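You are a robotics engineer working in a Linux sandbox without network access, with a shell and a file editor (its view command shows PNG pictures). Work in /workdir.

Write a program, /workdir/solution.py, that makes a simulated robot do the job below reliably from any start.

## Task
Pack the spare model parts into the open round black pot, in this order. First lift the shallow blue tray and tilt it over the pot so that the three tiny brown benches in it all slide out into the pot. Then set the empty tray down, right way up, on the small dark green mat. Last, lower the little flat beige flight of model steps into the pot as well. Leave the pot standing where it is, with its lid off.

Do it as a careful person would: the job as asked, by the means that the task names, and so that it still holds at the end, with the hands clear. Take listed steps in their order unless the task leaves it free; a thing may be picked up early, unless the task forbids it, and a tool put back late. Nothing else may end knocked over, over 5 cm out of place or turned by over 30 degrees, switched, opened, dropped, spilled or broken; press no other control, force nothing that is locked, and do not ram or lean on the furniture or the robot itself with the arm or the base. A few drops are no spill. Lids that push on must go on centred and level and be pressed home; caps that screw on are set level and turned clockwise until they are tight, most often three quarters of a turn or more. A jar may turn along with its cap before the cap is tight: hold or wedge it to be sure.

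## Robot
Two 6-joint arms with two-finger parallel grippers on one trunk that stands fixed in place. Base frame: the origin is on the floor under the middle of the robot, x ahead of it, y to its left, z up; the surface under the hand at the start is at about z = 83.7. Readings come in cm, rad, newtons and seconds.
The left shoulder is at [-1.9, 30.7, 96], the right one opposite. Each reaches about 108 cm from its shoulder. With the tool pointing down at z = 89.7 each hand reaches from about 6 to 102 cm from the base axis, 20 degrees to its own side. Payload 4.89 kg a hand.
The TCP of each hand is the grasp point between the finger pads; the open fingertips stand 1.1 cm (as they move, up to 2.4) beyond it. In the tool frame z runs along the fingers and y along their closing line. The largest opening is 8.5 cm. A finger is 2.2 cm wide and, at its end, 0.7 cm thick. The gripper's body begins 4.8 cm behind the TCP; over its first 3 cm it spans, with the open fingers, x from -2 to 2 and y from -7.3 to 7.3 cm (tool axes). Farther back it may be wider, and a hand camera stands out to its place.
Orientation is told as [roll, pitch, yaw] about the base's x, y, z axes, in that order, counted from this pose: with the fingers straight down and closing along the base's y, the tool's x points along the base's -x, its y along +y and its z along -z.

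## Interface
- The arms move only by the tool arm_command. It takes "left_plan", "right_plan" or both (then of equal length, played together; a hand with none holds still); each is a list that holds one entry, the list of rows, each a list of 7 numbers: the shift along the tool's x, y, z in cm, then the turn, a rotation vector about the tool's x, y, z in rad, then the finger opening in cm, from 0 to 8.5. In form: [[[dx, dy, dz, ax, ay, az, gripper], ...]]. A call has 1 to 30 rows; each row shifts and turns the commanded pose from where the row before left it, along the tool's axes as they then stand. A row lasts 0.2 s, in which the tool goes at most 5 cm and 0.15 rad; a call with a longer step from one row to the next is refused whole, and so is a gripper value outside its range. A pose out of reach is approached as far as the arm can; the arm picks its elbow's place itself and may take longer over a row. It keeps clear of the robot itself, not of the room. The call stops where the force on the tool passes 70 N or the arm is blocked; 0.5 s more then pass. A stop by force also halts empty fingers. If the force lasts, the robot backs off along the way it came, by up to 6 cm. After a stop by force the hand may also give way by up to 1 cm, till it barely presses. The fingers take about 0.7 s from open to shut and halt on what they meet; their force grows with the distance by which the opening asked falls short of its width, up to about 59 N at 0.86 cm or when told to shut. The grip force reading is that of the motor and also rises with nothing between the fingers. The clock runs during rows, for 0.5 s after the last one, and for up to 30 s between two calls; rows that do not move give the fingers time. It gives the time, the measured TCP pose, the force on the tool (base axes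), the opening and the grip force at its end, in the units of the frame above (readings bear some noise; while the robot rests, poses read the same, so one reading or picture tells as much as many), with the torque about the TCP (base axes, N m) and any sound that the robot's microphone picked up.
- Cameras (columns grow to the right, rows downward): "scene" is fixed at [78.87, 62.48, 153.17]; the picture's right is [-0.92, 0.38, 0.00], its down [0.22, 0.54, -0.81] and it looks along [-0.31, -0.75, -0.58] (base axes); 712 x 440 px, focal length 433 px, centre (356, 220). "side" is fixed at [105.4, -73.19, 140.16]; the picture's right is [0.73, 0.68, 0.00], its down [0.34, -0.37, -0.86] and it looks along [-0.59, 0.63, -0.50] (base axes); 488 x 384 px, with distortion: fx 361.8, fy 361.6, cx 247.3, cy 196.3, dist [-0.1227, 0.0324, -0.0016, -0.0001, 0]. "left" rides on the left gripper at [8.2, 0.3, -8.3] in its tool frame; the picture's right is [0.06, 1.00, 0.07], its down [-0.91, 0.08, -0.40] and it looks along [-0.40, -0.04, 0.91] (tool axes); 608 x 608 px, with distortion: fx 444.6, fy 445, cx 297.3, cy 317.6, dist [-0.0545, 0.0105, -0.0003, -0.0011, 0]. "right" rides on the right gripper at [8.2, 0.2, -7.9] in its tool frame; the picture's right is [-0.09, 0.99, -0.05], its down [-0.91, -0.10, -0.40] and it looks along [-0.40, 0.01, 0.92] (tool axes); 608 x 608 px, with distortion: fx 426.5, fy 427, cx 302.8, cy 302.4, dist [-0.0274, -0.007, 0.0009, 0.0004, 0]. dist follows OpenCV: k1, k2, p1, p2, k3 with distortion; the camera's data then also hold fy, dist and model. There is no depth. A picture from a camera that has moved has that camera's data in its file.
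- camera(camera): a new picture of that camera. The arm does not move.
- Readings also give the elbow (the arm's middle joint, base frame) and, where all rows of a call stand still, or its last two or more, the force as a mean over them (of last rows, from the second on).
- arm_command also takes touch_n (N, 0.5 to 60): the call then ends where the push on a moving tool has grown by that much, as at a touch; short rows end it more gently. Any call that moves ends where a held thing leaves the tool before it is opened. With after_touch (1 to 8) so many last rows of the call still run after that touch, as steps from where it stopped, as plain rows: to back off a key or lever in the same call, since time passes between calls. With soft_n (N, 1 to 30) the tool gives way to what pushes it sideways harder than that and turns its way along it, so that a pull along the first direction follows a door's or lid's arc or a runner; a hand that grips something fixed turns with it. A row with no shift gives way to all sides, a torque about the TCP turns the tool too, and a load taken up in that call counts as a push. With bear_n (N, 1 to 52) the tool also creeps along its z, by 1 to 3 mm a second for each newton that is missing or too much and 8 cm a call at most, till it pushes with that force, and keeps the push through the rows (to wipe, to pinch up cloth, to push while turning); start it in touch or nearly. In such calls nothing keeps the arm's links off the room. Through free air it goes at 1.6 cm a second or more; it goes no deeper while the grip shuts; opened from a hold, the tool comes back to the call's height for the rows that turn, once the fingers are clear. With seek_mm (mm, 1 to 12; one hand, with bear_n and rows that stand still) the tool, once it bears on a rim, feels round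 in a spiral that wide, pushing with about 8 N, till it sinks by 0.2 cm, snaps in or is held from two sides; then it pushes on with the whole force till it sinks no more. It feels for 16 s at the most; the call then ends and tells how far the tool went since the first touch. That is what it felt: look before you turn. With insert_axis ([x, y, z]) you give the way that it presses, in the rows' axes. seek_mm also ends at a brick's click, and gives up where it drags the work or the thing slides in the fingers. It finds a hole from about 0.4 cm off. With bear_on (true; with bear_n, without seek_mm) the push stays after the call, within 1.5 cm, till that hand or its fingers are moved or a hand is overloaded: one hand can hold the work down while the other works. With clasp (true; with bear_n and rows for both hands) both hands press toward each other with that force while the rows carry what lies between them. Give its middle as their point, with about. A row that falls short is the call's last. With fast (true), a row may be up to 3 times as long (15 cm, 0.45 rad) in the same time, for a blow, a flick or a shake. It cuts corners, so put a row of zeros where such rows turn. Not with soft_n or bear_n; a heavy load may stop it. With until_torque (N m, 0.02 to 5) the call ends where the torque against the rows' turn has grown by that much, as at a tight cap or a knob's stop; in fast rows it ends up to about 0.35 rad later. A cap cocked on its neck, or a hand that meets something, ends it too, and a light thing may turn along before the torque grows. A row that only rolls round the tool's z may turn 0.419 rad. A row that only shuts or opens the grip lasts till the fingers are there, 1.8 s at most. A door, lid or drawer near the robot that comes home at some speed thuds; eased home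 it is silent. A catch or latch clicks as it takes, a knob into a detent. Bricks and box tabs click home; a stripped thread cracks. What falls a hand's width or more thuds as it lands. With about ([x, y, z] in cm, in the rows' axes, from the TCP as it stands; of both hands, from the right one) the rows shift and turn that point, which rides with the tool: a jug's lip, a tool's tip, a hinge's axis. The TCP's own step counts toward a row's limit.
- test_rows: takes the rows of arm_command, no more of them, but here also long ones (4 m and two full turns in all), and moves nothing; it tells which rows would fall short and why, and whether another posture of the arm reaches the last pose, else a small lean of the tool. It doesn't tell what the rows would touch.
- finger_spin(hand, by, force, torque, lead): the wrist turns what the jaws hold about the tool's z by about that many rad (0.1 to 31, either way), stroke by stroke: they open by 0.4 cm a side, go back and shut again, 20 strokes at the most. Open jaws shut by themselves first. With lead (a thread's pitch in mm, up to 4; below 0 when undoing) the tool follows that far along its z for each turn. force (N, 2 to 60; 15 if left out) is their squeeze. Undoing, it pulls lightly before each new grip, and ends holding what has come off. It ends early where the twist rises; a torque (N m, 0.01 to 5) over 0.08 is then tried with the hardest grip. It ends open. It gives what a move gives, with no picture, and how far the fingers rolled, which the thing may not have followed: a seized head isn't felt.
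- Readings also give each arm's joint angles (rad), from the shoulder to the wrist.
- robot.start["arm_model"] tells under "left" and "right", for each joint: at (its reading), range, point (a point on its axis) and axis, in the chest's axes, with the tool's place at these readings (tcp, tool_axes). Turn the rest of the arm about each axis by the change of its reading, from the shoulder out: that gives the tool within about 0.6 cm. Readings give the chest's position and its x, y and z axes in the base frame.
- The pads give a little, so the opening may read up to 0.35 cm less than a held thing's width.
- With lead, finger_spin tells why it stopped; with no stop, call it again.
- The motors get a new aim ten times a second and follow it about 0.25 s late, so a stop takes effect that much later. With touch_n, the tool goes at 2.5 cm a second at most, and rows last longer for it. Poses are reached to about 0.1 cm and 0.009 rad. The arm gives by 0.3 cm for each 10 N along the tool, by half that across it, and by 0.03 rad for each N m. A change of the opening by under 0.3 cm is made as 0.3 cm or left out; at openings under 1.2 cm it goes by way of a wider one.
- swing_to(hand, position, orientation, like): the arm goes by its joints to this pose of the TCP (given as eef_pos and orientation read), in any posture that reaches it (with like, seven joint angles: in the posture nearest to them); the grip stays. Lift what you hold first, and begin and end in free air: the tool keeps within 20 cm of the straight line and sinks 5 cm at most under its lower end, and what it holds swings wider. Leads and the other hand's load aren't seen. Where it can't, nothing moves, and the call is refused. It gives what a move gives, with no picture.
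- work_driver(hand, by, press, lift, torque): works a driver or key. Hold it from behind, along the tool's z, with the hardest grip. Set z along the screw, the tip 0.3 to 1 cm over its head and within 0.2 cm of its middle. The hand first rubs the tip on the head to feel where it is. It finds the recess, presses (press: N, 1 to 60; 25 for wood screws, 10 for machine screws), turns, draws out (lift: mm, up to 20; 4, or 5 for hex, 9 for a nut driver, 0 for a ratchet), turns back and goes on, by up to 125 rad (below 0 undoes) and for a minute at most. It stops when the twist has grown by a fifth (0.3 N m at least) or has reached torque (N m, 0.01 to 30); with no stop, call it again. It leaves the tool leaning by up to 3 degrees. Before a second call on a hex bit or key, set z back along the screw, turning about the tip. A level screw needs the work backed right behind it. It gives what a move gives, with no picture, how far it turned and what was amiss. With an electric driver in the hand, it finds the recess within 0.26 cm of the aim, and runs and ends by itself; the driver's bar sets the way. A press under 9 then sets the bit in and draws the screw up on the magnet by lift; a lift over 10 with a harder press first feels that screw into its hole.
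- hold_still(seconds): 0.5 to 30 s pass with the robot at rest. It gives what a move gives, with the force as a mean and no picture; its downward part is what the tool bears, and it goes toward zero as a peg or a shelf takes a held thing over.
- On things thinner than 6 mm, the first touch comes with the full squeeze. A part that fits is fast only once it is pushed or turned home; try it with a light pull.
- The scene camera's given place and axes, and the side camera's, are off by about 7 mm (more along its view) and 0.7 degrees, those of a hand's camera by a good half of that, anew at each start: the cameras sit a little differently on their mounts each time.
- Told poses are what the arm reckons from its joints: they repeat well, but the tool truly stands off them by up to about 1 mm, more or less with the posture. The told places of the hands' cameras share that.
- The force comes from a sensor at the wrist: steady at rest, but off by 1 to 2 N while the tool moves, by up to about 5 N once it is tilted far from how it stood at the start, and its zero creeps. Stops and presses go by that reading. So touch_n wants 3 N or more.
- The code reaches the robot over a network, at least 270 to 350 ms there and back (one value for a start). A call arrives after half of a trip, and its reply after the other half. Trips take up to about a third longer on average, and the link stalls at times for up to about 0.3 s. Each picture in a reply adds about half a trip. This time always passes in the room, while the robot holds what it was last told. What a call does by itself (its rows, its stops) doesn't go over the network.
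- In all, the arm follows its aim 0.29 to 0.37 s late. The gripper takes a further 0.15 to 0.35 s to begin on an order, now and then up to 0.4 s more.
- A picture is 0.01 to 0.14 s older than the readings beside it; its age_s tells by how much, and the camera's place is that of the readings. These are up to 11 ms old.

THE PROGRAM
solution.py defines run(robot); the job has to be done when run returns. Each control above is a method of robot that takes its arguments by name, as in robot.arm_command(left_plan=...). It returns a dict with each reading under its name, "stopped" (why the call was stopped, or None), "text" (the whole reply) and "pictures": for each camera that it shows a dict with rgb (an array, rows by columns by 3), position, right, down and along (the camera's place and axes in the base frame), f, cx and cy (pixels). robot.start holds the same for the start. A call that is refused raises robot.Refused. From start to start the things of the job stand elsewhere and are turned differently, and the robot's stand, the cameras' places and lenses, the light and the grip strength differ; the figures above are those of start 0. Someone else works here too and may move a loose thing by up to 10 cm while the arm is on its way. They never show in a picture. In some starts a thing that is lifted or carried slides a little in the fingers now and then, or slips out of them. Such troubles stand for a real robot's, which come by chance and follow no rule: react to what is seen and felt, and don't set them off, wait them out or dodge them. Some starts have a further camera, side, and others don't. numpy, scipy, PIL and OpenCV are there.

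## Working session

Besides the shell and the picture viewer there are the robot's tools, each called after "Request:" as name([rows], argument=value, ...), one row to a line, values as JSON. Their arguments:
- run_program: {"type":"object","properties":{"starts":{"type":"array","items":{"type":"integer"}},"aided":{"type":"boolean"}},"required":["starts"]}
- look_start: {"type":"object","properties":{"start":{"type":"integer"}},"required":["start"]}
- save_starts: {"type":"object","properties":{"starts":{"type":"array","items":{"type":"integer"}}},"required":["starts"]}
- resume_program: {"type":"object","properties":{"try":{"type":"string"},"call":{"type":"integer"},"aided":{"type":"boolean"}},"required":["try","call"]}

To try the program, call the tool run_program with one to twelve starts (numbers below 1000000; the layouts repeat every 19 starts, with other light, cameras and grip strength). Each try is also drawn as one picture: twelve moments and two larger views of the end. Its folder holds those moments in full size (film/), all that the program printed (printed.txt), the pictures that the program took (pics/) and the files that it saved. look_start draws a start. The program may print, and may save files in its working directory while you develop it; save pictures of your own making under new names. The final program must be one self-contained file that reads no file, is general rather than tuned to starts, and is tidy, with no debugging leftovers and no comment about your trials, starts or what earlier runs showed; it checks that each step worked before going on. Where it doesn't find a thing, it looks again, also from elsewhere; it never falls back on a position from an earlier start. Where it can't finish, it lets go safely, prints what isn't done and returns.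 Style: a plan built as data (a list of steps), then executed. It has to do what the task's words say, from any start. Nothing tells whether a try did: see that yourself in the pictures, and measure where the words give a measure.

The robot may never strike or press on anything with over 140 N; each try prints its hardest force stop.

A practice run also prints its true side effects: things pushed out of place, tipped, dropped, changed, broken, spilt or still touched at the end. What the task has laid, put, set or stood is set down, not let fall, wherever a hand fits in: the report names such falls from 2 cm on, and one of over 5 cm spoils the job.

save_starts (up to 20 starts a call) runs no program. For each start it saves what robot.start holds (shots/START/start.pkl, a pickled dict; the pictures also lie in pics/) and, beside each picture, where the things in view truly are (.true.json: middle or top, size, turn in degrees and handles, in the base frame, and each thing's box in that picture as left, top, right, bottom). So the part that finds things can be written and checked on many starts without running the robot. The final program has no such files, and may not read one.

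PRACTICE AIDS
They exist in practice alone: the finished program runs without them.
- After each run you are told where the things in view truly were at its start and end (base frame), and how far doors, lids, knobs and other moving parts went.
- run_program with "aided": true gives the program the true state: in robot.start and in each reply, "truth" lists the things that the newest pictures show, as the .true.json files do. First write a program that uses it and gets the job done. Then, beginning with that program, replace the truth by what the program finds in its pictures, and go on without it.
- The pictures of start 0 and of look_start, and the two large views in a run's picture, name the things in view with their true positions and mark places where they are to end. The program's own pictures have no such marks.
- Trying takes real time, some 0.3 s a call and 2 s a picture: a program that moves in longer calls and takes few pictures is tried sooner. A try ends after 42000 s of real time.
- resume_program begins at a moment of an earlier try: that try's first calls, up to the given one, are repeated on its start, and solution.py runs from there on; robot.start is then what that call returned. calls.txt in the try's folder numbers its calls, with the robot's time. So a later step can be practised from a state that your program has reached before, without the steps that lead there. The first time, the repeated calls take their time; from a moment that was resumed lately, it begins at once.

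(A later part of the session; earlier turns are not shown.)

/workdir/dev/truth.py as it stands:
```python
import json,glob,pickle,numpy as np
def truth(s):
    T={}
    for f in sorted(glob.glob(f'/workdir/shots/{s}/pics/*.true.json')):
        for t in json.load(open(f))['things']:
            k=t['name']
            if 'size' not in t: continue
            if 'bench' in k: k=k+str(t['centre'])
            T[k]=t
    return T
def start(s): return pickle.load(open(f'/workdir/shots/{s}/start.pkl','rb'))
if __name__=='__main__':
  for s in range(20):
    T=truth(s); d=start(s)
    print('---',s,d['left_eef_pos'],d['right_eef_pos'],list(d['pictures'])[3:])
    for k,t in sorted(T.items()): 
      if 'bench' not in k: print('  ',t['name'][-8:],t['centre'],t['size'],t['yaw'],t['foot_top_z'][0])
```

View /workdir/dev/scene_a.png

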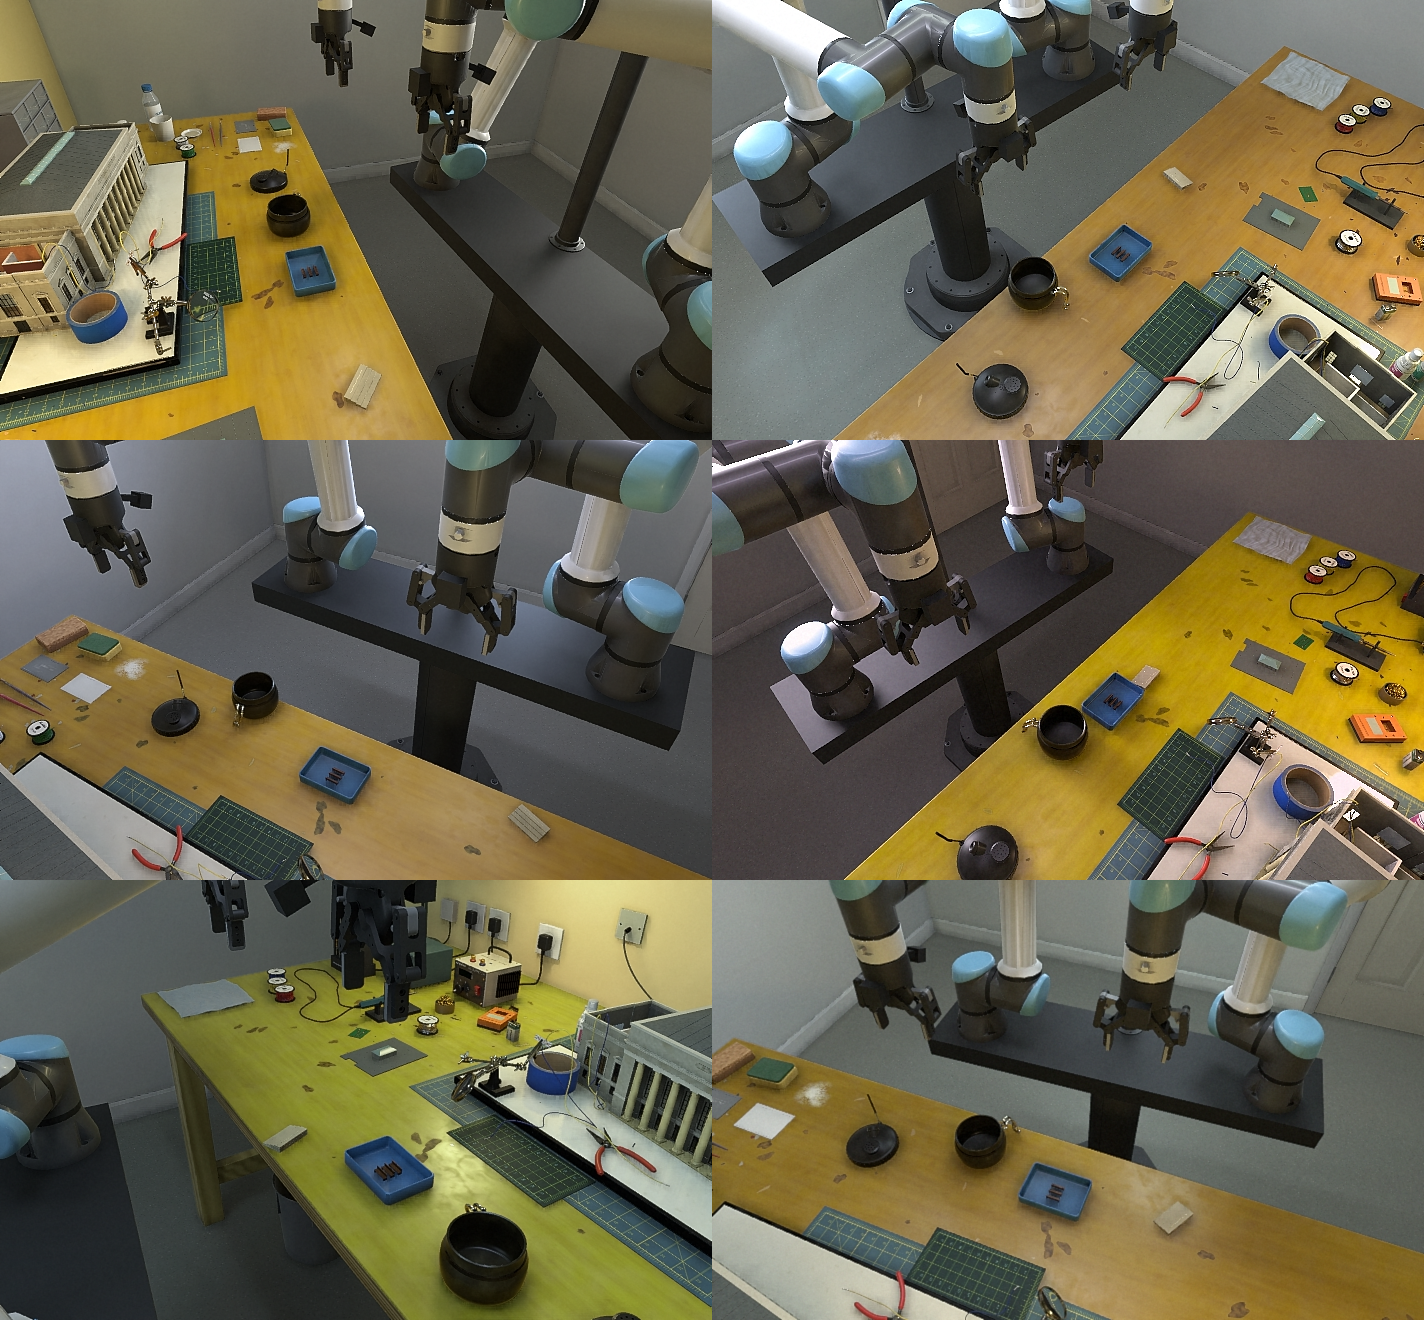

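View /workdir/dev/scene_b.png

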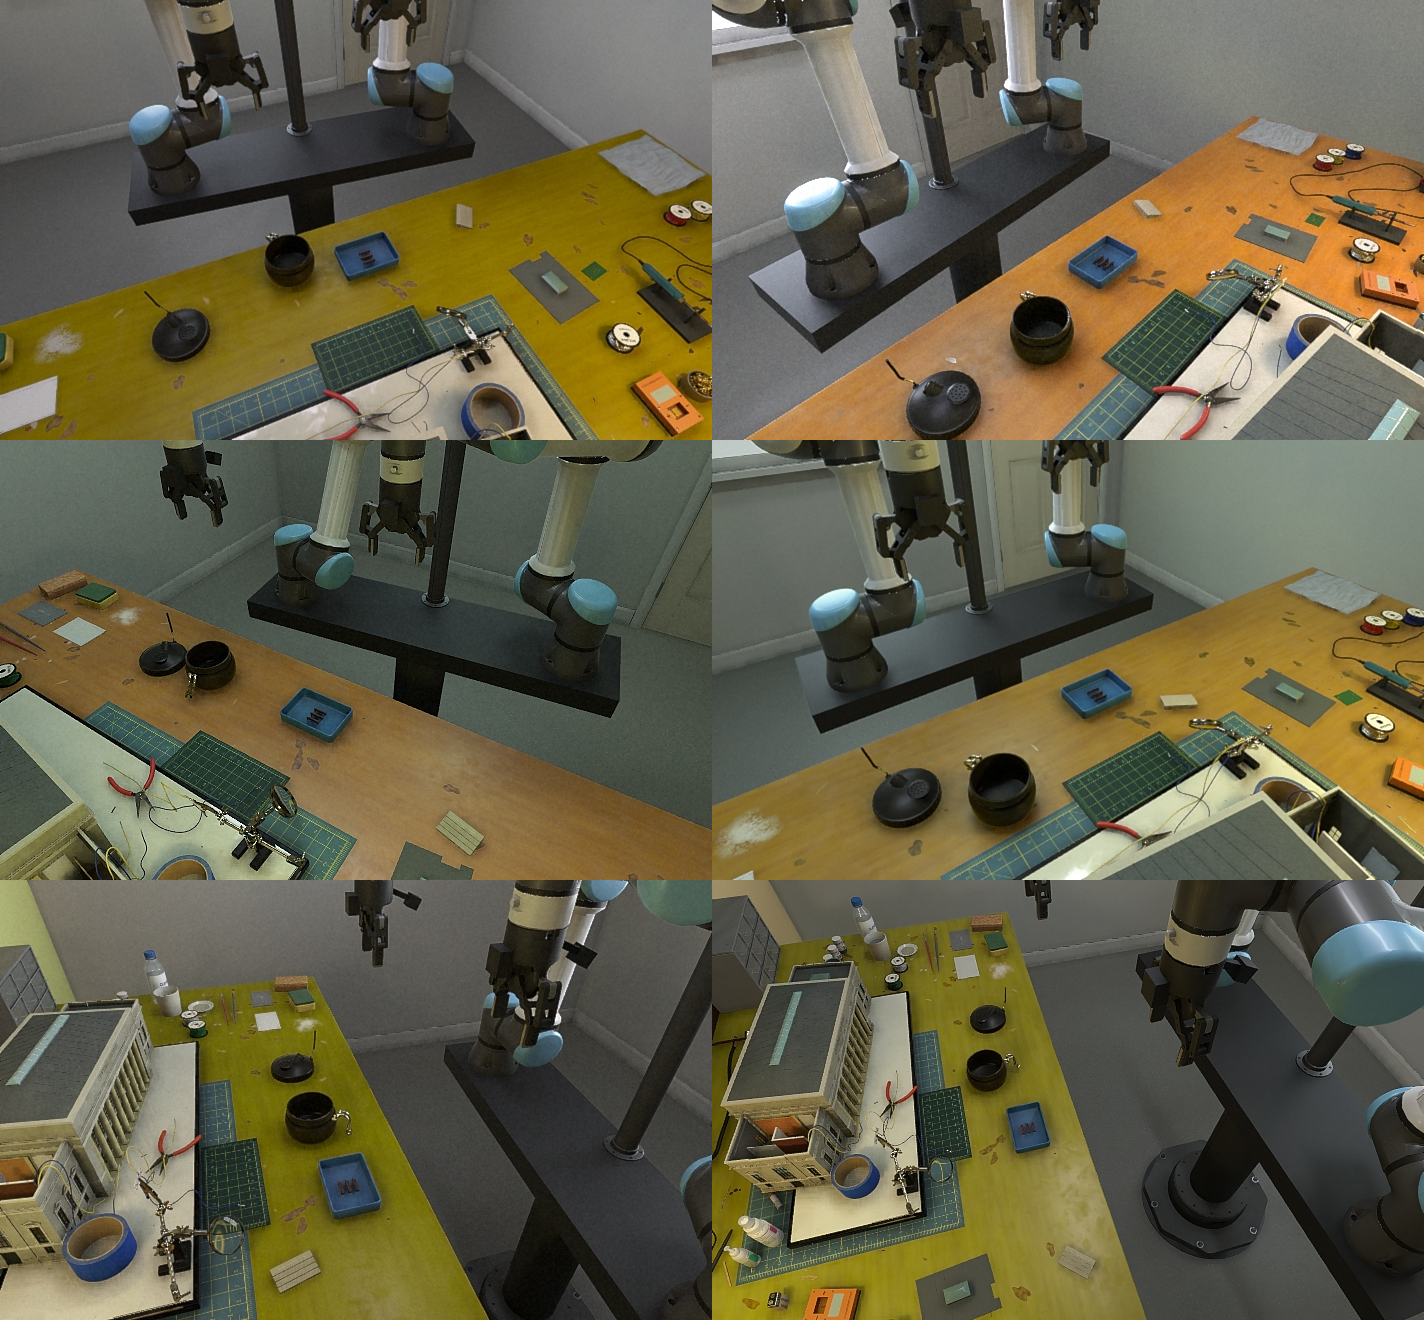

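View /workdir/dev/scene_c.png

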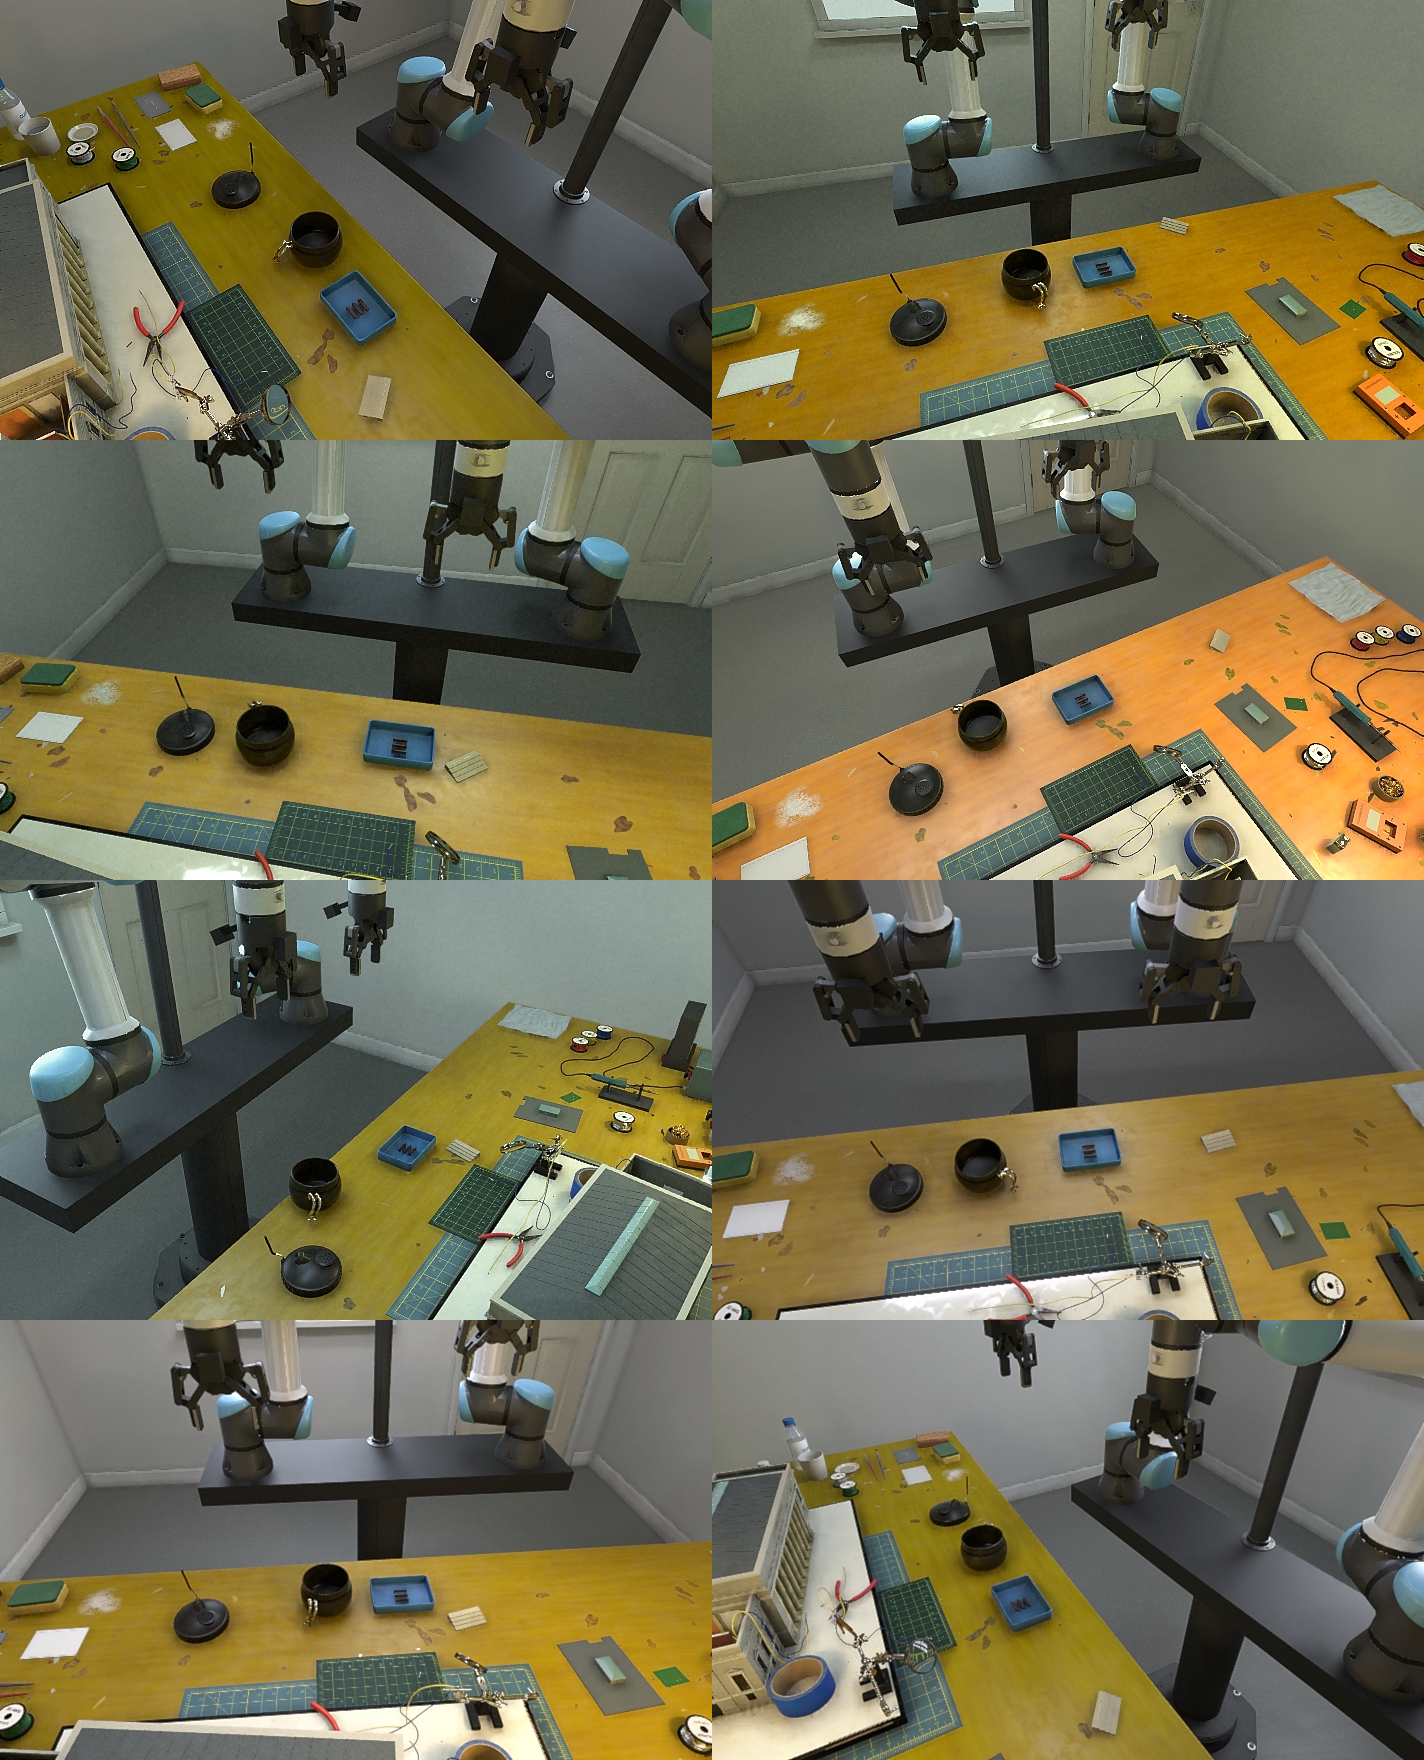

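```bash
cd /workdir; python3 -c "
from PIL import Image
W=Image.new('RGB',(400*4,400*3))
for i,s in enumerate([1,2,3,4,8,15]):
    for j,c in enumerate(['right','left']):
        im=Image.open(f'shots/{s}/pics/000_{c}.png').resize((400,400))
        W.paste(im,(((i%2)*2+j)*400,(i//2)*400))
W.save('dev/h.png')
im=Image.open('shots/4/pics/000_scene.png').crop((240,200,600,440)).resize((1080,720),Image.LANCZOS); im.save('dev/z.png')
"; python3 - <<'E'
import sys; sys.path.insert(0,'/workdir/dev')
from truth import *
for s in range(0,20,2):
    d=start(s)
    for h in ('left','right'):
        p=d['pictures'][h]
        print(s,h,np.round(p['position']-d[h+'_eef_pos'],2),p['along'],p['f'],p['cx'],p['cy'])
E
```

```text
0 left [-8.22  0.3   8.35] [ 0.4021 -0.0397 -0.9147] 444.6 297.3 317.6
0 right [-8.36  0.22  7.94] [ 0.4012  0.0055 -0.916 ] 426.5 302.8 302.4
2 left [-7.61  0.32  8.29] [ 0.4831 -0.0635 -0.8733] 360.8 286.3 308.1
2 right [-8.23 -0.37  7.95] [ 0.39    0.0372 -0.9201] 388.9 313.0 300.4
4 left [-7.54 -0.27  8.02] [ 0.4522 -0.0506 -0.8904] 385.6 306.6 297.7
4 right [-8.48 -0.26  7.99] [ 0.4689  0.0386 -0.8824] 418.4 300.6 308.3
6 left [-7.83  0.35  8.31] [ 0.4529 -0.0418 -0.8906] 368.4 314.0 308.7
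6 right [-8.47 -0.33  7.93] [ 0.3724  0.0077 -0.928 ] 364.8 307.4 318.1
8 left [-7.91 -0.53  8.29] [ 0.4129 -0.051  -0.9094] 355.4 308.7 307.1
8 right [-8.75  0.01  8.42] [ 0.4477 -0.0589 -0.8922] 408.8 301.5 310.3
10 left [-7.62  0.39  7.9 ] [ 4.482e-01 -5.000e-04 -8.940e-01] 356.4 310.2 297.5
10 right [-8.66  0.04  8.24] [ 0.4378  0.048  -0.8978] 394.0 322.2 313.4
12 left [-7.49  0.6   7.85] [ 0.4432  0.0313 -0.8959] 422.0 319.7 285.8
12 right [-8.21  0.41  7.97] [ 0.483 -0.054 -0.874] 403.2 295.6 310.7
14 left [-7.45 -0.38  7.87] [ 0.4124  0.0504 -0.9096] 349.6 292.3 306.2
14 right [-8.09 -0.15  8.21] [ 0.3703 -0.0491 -0.9276] 387.5 296.8 314.1
16 left [-8.38 -0.64  7.95] [ 0.4697  0.0028 -0.8829] 433.1 294.4 285.8
16 right [-8.5   0.32  7.93] [ 0.4688 -0.0077 -0.8832] 408.7 305.7 301.5
18 left [-8.52 -0.45  8.22] [ 0.4603 -0.0359 -0.8871] 353.0 303.2 300.6
18 right [-8.27  0.07  7.92] [ 0.4987 -0.0607 -0.8647] 413.6 295.6 297.9
```

View /workdir/dev/h.png

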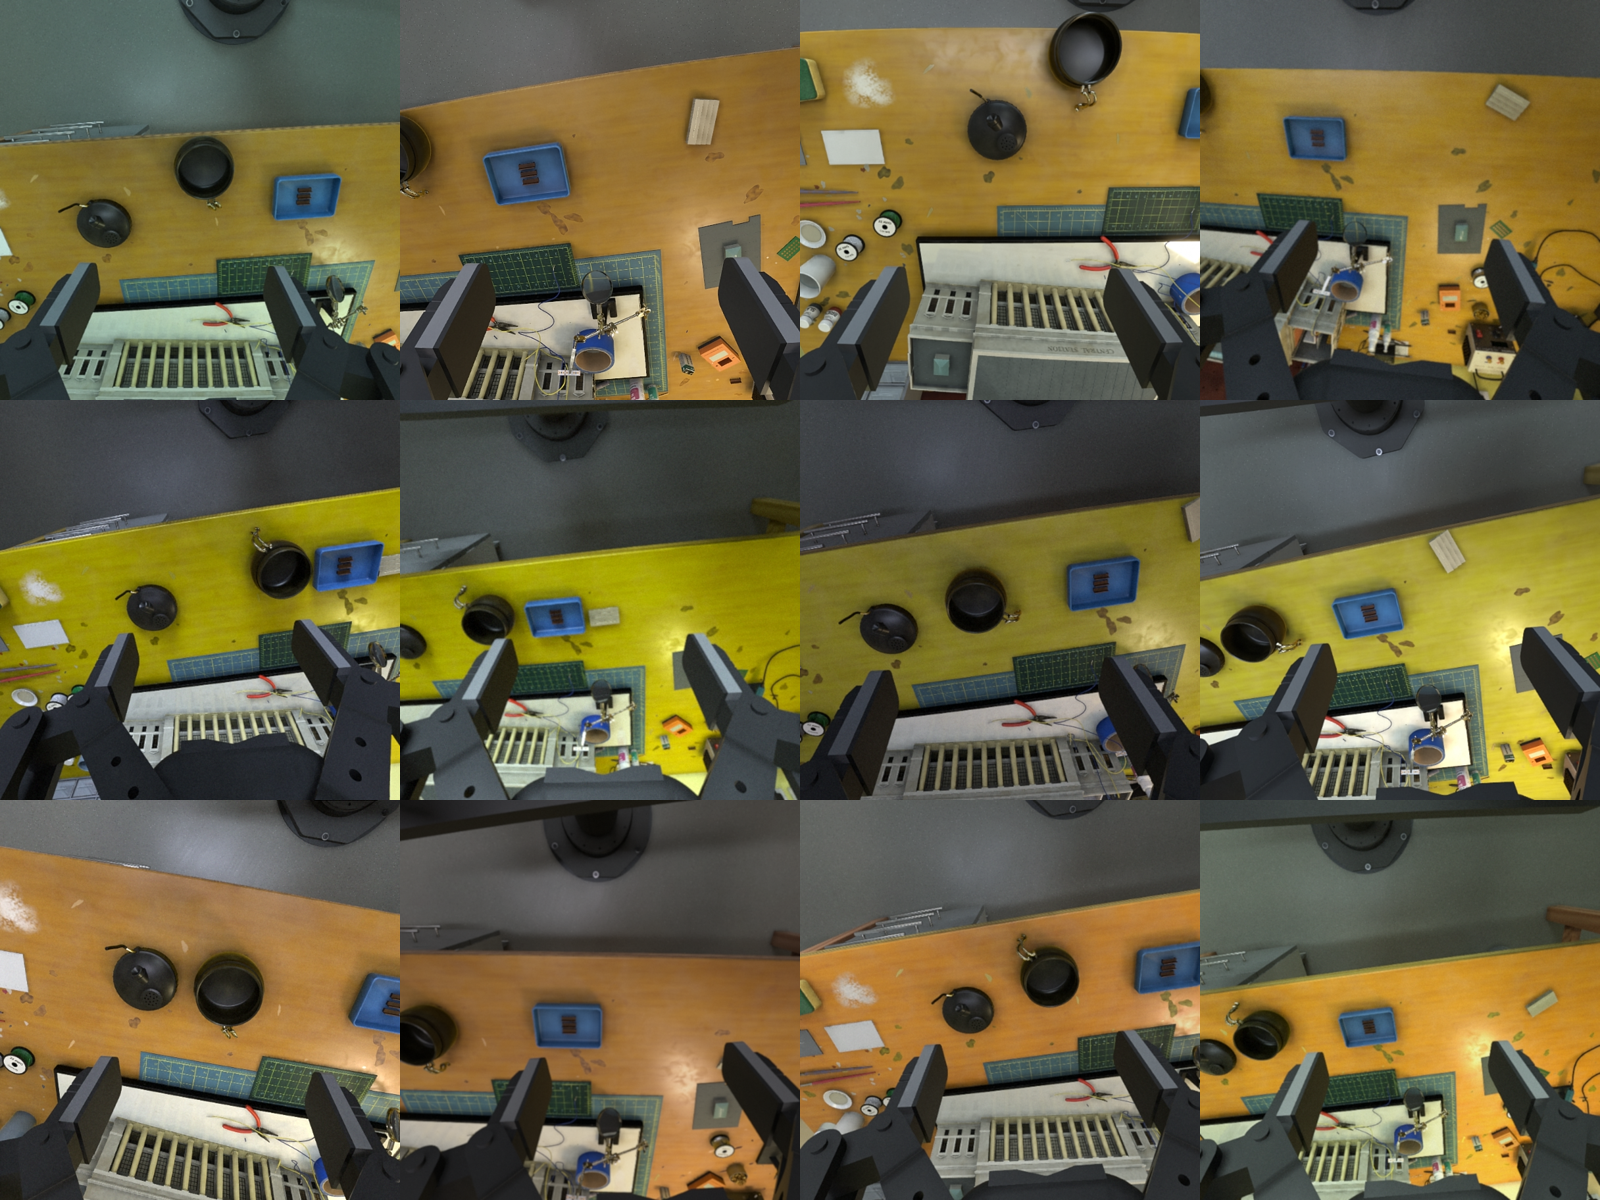

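View /workdir/dev/z.png

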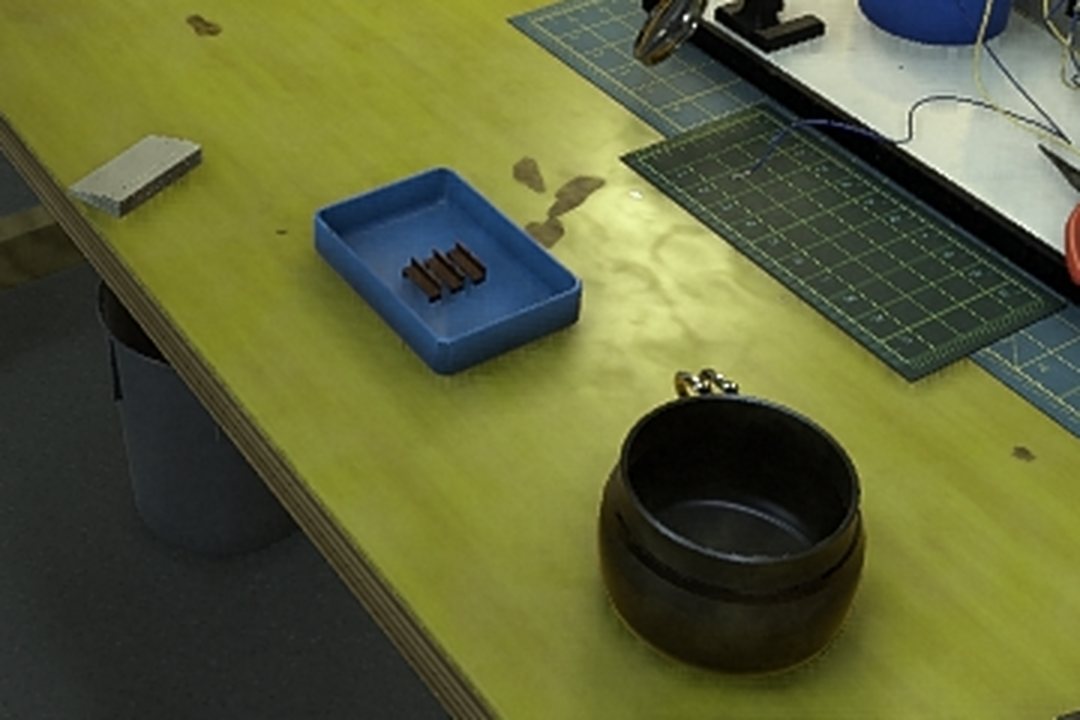

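```bash
cd /workdir; cat > dev/lib0.py <<'E'
import numpy as np, cv2, pickle
from scipy.spatial.transform import Rotation as Rot
R0=np.diag([-1.,1.,-1.])
def rot(axis,a): 
    axis=np.array(axis,float); return Rot.from_rotvec(axis/np.linalg.norm(axis)*a).as_matrix()
def Rz(a): return rot([0,0,1],a)
def Ry(a): return rot([0,1,0],a)
def Rx(a): return rot([1,0,0],a)
rad=np.radians
class Bot:
    def __init__(s,robot):
        s.r=robot; s.last=robot.start; s.g={h:min(8.5,s.last[h+'_finger_gap']) for h in ('left','right')}
        s.truth={}
        s.upd(robot.start)
    def upd(s,o):
        if 'left_eef_pos' in o: s.last=o
        t=o.get('truth')
        if t:
            if isinstance(t,dict): t=t.get('things',t)
            b=[x for x in t if 'bench' in x['name']]
            for x in t: s.truth[x['name']]=x
            if b: s.truth['benches']=b
        return o
    def pose(s,h):
        return np.array(s.last[h+'_eef_pos'],float),Rot.from_euler('xyz',s.last[h+'_orientation']).as_matrix()@R0
    def rows(s,h,way,g=None,v=4.0,w=0.13):
        if g is not None: s.g[h]=g
        p,R=s.pose(h); rows=[]
        for q,Q in way:
            q=np.array(q,float)
            rv=Rot.from_matrix(R.T@Q).as_rotvec()
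            n=max(1,int(np.ceil(max(np.linalg.norm(q-p)/v,np.linalg.norm(rv)/w))))
            d=(q-p)/n
            for i in range(n):
                rows.append([*(R.T@d),*(rv/n),s.g[h]]); R=R@Rot.from_rotvec(rv/n).as_matrix()
            p=q
        return [[float(x) for x in r] for r in rows]
    def go(s,h,way,g=None,v=4.0,w=0.13,**kw):
        rows=s.rows(h,way,g,v,w)
        for i in range(0,len(rows),30):
            o=s.upd(s.r.arm_command(**{h+'_plan':[rows[i:i+30]]},**kw))
            if o['stopped']: break
        p,R=s.pose(h)
        print(h,'t',o['t'],'p',p,'err',np.round(p-way[-1][0],2),round(float(np.linalg.norm(Rot.from_matrix(R.T@way[-1][1]).as_rotvec())),3),'F',o[h+'_wrist_force'],'gap',o[h+'_finger_gap'],o['stopped'],list(o['pictures']))
        return o
    def grip(s,h,g,n=1):
        s.g[h]=g
        o=s.upd(s.r.arm_command(**{h+'_plan':[[[0,0,0,0,0,0,g]]*n]}))
        print('grip',g,o[h+'_finger_gap'],o[h+'_grasp_force'],o[h+'_wrist_force'],o[h+'_eef_pos'],o['stopped'])
        return o
    def cam(s,c):
        return s.upd(s.r.camera(camera=c))['pictures'][c]
E
cat dev/lib0.py - > solution.py <<'E'
def run(robot):
    b=Bot(robot)
    print(type(robot.start['truth']), list(b.truth))
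    tray,pot,st,mat=[b.truth[k] for k in ('parts tray','airbrush cleaning pot','model entrance steps','small craft mat')]
    z=tray['foot_top_z'][0]
    c=np.array(st['centre'])
    o=b.go('left',[(c+[0,0,6],Rz(rad(st['yaw']+180)))])
    print(o['text']); print(list(o))
    o=b.r.camera(camera='left'); print(o['text']); print(list(o))
    b.go('left',[(c+[0,0,6]+Rz(rad(st['yaw']+180))@[-3,0,0],Rz(rad(st['yaw']+180))@Ry(-0.5))and(c+[0,0,6],Rz(rad(st['yaw']+180))))]) if 0 else None
E
cat dev/lib0.py - > solution.py <<'E'
def run(robot):
    b=Bot(robot)
    print(type(robot.start['truth']), list(b.truth))
    tray,pot,st,mat=[b.truth[k] for k in ('parts tray','airbrush cleaning pot','model entrance steps','small craft mat')]
    z=tray['foot_top_z'][0]
    c=np.array(st['centre']); Y=Rz(rad(st['yaw']+180))
    o=b.go('left',[(c+[0,0,6],Y@R0)])
    print(o['text']); print(list(o))
    o=b.r.camera(camera='left'); print(o['text']); print(list(o))
    b.go('left',[(c+[0,0,5]+Y@[-2,0,0],Y@Ry(-0.5)@R0)]); b.cam('left')
    b.go('left',[(c+[0,0,20],R0)])
    pc=np.array([58.9,-30.1,z])
    b.go('right',[(pc+[4,0,12],Ry(0.42)@R0)]); b.cam('right')
    b.go('right',[(pc+[-9,0,12],Ry(-0.6)@R0)]); b.cam('right')
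    b.go('right',[(pc+[-9,0,25],R0)])
    b.go('left',[(np.array(mat['centre'])+[0,3,17],R0)]); b.cam('left')
    b.go('left',[(np.array(tray['centre'])+[0,0,8],R0)]); b.cam('left')
    b.go('left',[([50,5,z+20],R0)],g=4.1)
    b.go('right',[([50,-22,z+32],Rz(rad(90))@Ry(-1.15)@R0)]); b.cam('right')
    b.go('left',[([50,5,z+20],Rz(rad(-90))@R0)],g=4.1); b.cam('right')
    print(b.last['text'])
    print(b.r.test_rows(left_plan=[[[0,0,0,0,0,-1.57,4],[0,0,0,0,0,-1.57,4]]]))
E
```

```text
(no output)
```

Request:
run_program(starts=[0], aided=true)

```text
start 0: the program ran to its end; ended at 34 s after 20 calls; force stops 0; side effects: none; picture: runs/002_start0/film.png
truly, at the start (base frame, cm): parts tray middle [59.6, -10.3, 85.0], turned -96.0 degrees; airbrush cleaning pot middle [57.3, -31.3, 87.1], turned -55.0 degrees; model waiting bench middle [58.2, -10.2, 84.7], turned -96.0 degrees; model waiting bench middle [61.1, -10.5, 84.7], turned -96.0 degrees; model waiting bench middle [59.6, -10.3, 84.7], turned -96.0 degrees; small craft mat middle [80.2, -19.9, 84.0], turned -96.0 degrees; model entrance steps middle [60.0, 21.0, 84.3], turned -137.0 degrees; cleaning pot lid middle [57.8, -53.5, 88.3], turned -96.0 degrees
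truly, at the end (base frame, cm): parts tray middle [59.6, -10.3, 85.0], turned -96.0 degrees; airbrush cleaning pot middle [57.3, -31.3, 87.1], turned -55.0 degrees; model waiting bench middle [58.2, -10.2, 84.7], turned -96.0 degrees; model waiting bench middle [61.1, -10.5, 84.7], turned -96.0 degrees; model waiting bench middle [59.6, -10.3, 84.7], turned -96.0 degrees; small craft mat middle [80.2, -19.9, 84.0], turned -96.0 degrees; model entrance steps middle [53.4, 13.5, 84.3], turned -142.0 degrees; magnifier middle [83.5, -4.1, 89.4], turned to -0.2 degrees (shut -5.0, open 95.0); magnifier wing nut middle [89.2, -5.1, 92.6], turned to 0.0 degrees (shut -180.0, open 90.0); cleaning pot lid middle [57.8, -53.5, 88.3], turned -96.0 degrees; stand cross bar middle [91.8, -3.6, 91.5], turned to -0.0 degrees (shut -60.0, open 60.0); clip wing nut middle [90.9, -9.8, 93.5], turned to 0.0 degrees (shut -180.0, open 90.0)
truly, parts that move: magnifier turns from -5 (shut) to 95 (open) degrees: -0.2 at the start, -0.2 to -0.2 on the way, -0.2 at the end; spare clamp pin turns from -50 (shut) to 50 (open) degrees: -0 at the start, -0 to -0 on the way, -0 at the end; spare-clamp wing nut turns from -180 (shut) to 90 (open) degrees: 0 at the start, 0 to 0 on the way, 0 at the end; magnifier wing nut turns from -180 (shut) to 90 (open) degrees: 0 at the start, 0 to 0 on the way, 0 at the end; stand cross bar turns from -60 (shut) to 60 (open) degrees: -0 at the start, -0 to -0 on the way, -0 at the end; clip wing nut turns from -180 (shut) to 90 (open) degrees: 0 at the start, 0 to 0 on the way, 0 at the end; pliers handle turns from 0 (shut) to 50 (open) degrees: 34 at the start, 34 to 34 on the way, 34 at the end; clip arm turns from -60 (shut) to 60 (open) degrees: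 -0 at the start, -0 to -0 on the way, -0 at the end
99, 115.74]
right_orientation: [0.002, -1.152, 1.562]
right_wrist_force: [-1.3, 1.0, 1.0]
right_torque: [-0.21, -0.13, -0.18]
right_finger_gap: 8.52
right_grasp_force: 0.1
right_joint angles: [-0.358, -0.11, 0.0, 1.85, 1.084, 0.539, -2.3]
right_elbow: [1.79, -39.68, 138.21]
left joints allow a turn about the tool's z of: [1.92, -4.014]
chest position: [-0.0, -0.02, 96.01]
chest axes: [[1.0, 0.0, 0.0], [0.0, 1.0, 0.0], [0.0, 0.0, 1.0]]
{'stopped': None, 'text': 'every row is in reach', 'every row is in reach': '', 'truth': [{'name': 'parts tray', 'centre': [59.6, -10.3, 85.0], 'size': [13.4, 9.3, 2.6], 'yaw': -96.0, 'tilt': 0, 'foot_top_z': [83.7, 86.3]}, {'name': 'airbrush cleaning pot', 'centre': [57.3, -31.3, 87.1], 'size': [11.4, 15.4, 6.9], 'yaw': -55.0, 'tilt': 0, 'foot_top_z': [83.7, 90.6]}, {'name': 'model waiting bench', 'centre': [58.2, -10.2, 84.7], 'size': [2.9, 0.7, 1.1], 'yaw': -96.0, 'tilt': 0, 'foot_top_z': [84.1, 85.2]}, {'name': 'model waiting bench', 'centre': [61.1, -10.5, 84.7], 'size': [2.9, 0.7, 1.1], 'yaw': -96.0, 'tilt': 0, 'foot_top_z': [84.1, 85.2]}, {'name': 'model waiting bench', 'centre': [59.6, -10.3, 84.7], 'size': [2.9, 0.7, 1.1], 'yaw': -96.0, 'tilt': 0, 'foot_top_z': [84.1, 85.2]}, {'name': 'small craft mat', 'centre': [80.2, -19.9, 84.0], 'size': [23.6, 11.7, 0.2], 'yaw': -96.0, 'tilt': 0, 'foot_top_z': [83.9, 84.1]}, {'name': 'model entrance steps', 'centre': [53.4, 13.5, 84.3], 'size': [7.2, 4.1, 1.2], 'yaw': -142.0, 'tilt': 0, 'foot_top_z': [83.7, 84.9]}, {'name': 'magnifier', 'centre': [83.5, -4.1, 89.4], 'handles': [[86.8, -4.5, 91.1]], 'moves': 'turns', 'axis': [0.14, 0.99, 0.0], 'pivot': [90.4, -5.0, 92.0], 'now': -0.2, 'shut_open': [-5.0, 95.0]}, {'name': 'magnifier wing nut',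 'centre': [89.2, -5.1, 92.6], 'handles': [[89.1, -5.1, 92.9]], 'moves': 'turns', 'axis': [0.28, 0.23, -0.93], 'pivot': [89.3, -5.0, 92.2], 'now': 0.0, 'shut_open': [-180.0, 90.0]}, {'name': 'cleaning pot lid', 'centre': [57.8, -53.5, 88.3], 'size': [11.4, 13.3, 9.2], 'yaw': -96.0, 'tilt': 0, 'foot_top_z': [83.7, 92.8]}, {'name': 'stand cross bar', 'centre': [91.8, -3.6, 91.5], 'handles': [[91.7, -0.3, 90.5]], 'moves': 'turns', 'axis': [0.0, 0.0, 1.0], 'pivot': [90.7, -4.7, 91.2], 'now': -0.0, 'shut_open': [-60.0, 60.0]}, {'name': 'clip wing nut', 'centre': [90.9, -9.8, 93.5], 'handles': [[90.6, -9.7, 93.5]], 'moves': 'turns', 'axis': [0.97, -0.15, -0.2], 'pivot': [91.2, -9.8, 93.4], 'now': 0.0, 'shut_open': [-180.0, 90.0]}], 'pictures': {}}
```

```bash
cd /workdir; ls runs/002_start0 runs/002_start0/pics; grep -v -E "^(left|right)_|^chest" runs/002_start0/printed.txt | cut -c1-400; cut -c1-150 runs/002_start0/calls.txt | head -5
```

```text
runs/002_start0:
calls.txt
film
film.png
pics
printed.txt
solution.py

runs/002_start0/pics:
000_left.json
000_left.png
000_right.json
000_right.png
000_scene.json
000_scene.png
000_side.json
000_side.png
002_left.json
002_left.png
005_left.json
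005_left.png
009_right.json
009_right.png
011_right.json
011_right.png
015_left.json
015_left.png
018_left.json
018_left.png
022_right.json
022_right.png
024_right.json
024_right.png
<class 'list'> ['parts tray', 'airbrush cleaning pot', 'model waiting bench', 'small craft mat', 'model entrance steps', 'cleaning pot lid', 'benches']
left t 3.1 p [60.01 21.   90.39] err [0.01 0.   0.09] 0.003 F [0.0, 0.0, -0.3] gap 8.52 None []
t: 3.1
left joints allow a turn about the tool's z of: [3.84, -2.094]
['stopped', 'text', 't', 'left_eef_pos', 'left_orientation', 'left_wrist_force', 'left_torque', 'left_finger_gap', 'left_grasp_force', 'left_joint angles', 'left_elbow', 'right_eef_pos', 'right_orientation', 'right_wrist_force', 'right_torque', 'right_finger_gap', 'right_grasp_force', 'right_joint angles', 'right_elbow', "left joints allow a turn about the tool's z of", 'chest position', 'chest ax
taken
['stopped', 'text', 'taken', 'truth', 'pictures']
left t 5.3 p [58.55 19.63 89.27] err [ 0.01 -0.01 -0.03] 0.003 F [0.2, 1.1, -0.2] gap 8.52 None []
left t 8.2 p [ 59.94  20.97 104.33] err [-0.06 -0.03  0.03] 0.008 F [-0.1, 0.1, -0.3] gap 8.52 None []
right t 11.0 p [ 62.94 -30.07  95.69] err [ 0.04  0.03 -0.01] 0.003 F [-0.1, -0.2, -0.2] gap 8.52 None []
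right t 14.1 p [ 49.83 -30.08  95.72] err [-0.07  0.02  0.02] 0.002 F [1.6, -0.4, 0.2] gap 8.52 None []
right t 16.6 p [ 49.87 -30.17 108.71] err [-0.03 -0.07  0.01] 0.007 F [0.8, 0.1, -0.5] gap 8.52 None []
left t 19.7 p [ 76.21  -9.63 101.38] err [-3.99  7.27  0.38] 0.004 F [-0.3, 0.1, 0.3] gap 8.52 None []
left t 22.4 p [ 59.54 -10.14  92.98] err [-0.06  0.16 -0.02] 0.002 F [-0.9, -0.3, 0.4] gap 8.52 None []
left t 25.1 p [ 50.01   4.96 103.75] err [ 0.01 -0.04  0.05] 0.003 F [-0.3, 0.6, 0.6] gap 4.08 None []
right t 29.1 p [ 50.09 -21.99 115.76] err [0.09 0.01 0.06] 0.008 F [-1.0, 1.2, 0.9] gap 8.52 None []
left t 33.2 p [ 50.03   4.93 103.74] err [ 0.03 -0.07  0.04] 0.004 F [0.1, 0.5, 0.3] gap 4.08 None []
t: 33.2
left joints allow a turn about the tool's z of: [1.92, -4.014]
{'stopped': None, 'text': 'every row is in reach', 'every row is in reach': '', 'truth': [{'name': 'parts tray', 'centre': [59.6, -10.3, 85.0], 'size': [13.4, 9.3, 2.6], 'yaw': -96.0, 'tilt': 0, 'foot_top_z': [83.7, 86.3]}, {'name': 'airbrush cleaning pot', 'centre': [57.3, -31.3, 87.1], 'size': [11.4, 15.4, 6.9], 'yaw': -55.0, 'tilt': 0, 'foot_top_z': [83.7, 90.6]}, {'name': 'model waiting bench'
1 3.1 s arm_command
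2 3.4 s camera
3 5.3 s arm_command
4 5.7 s camera
5 8.2 s arm_command
```

```bash
cd /workdir; cat > dev/mont.py <<'E'
import sys
from PIL import Image, ImageDraw
def mont(files,out,cols=4,w=400):
    ims=[Image.open(f).convert('RGB') if isinstance(f,str) else Image.fromarray(f) for f in files]
    ims=[i.resize((w,int(i.size[1]*w/i.size[0])),Image.LANCZOS) for i in ims]
    h=max(i.size[1] for i in ims)
    W=Image.new('RGB',(w*cols,h*((len(ims)+cols-1)//cols)))
    for k,i in enumerate(ims): W.paste(i,((k%cols)*w,(k//cols)*h))
    W.save(out)
if __name__=='__main__': mont(sys.argv[3:],'/workdir/dev/m.png',int(sys.argv[1]),int(sys.argv[2]))
E
python3 dev/mont.py 4 480 $(ls runs/002_start0/pics/*.png | grep -v 000_)
```

```text
(no output)
```

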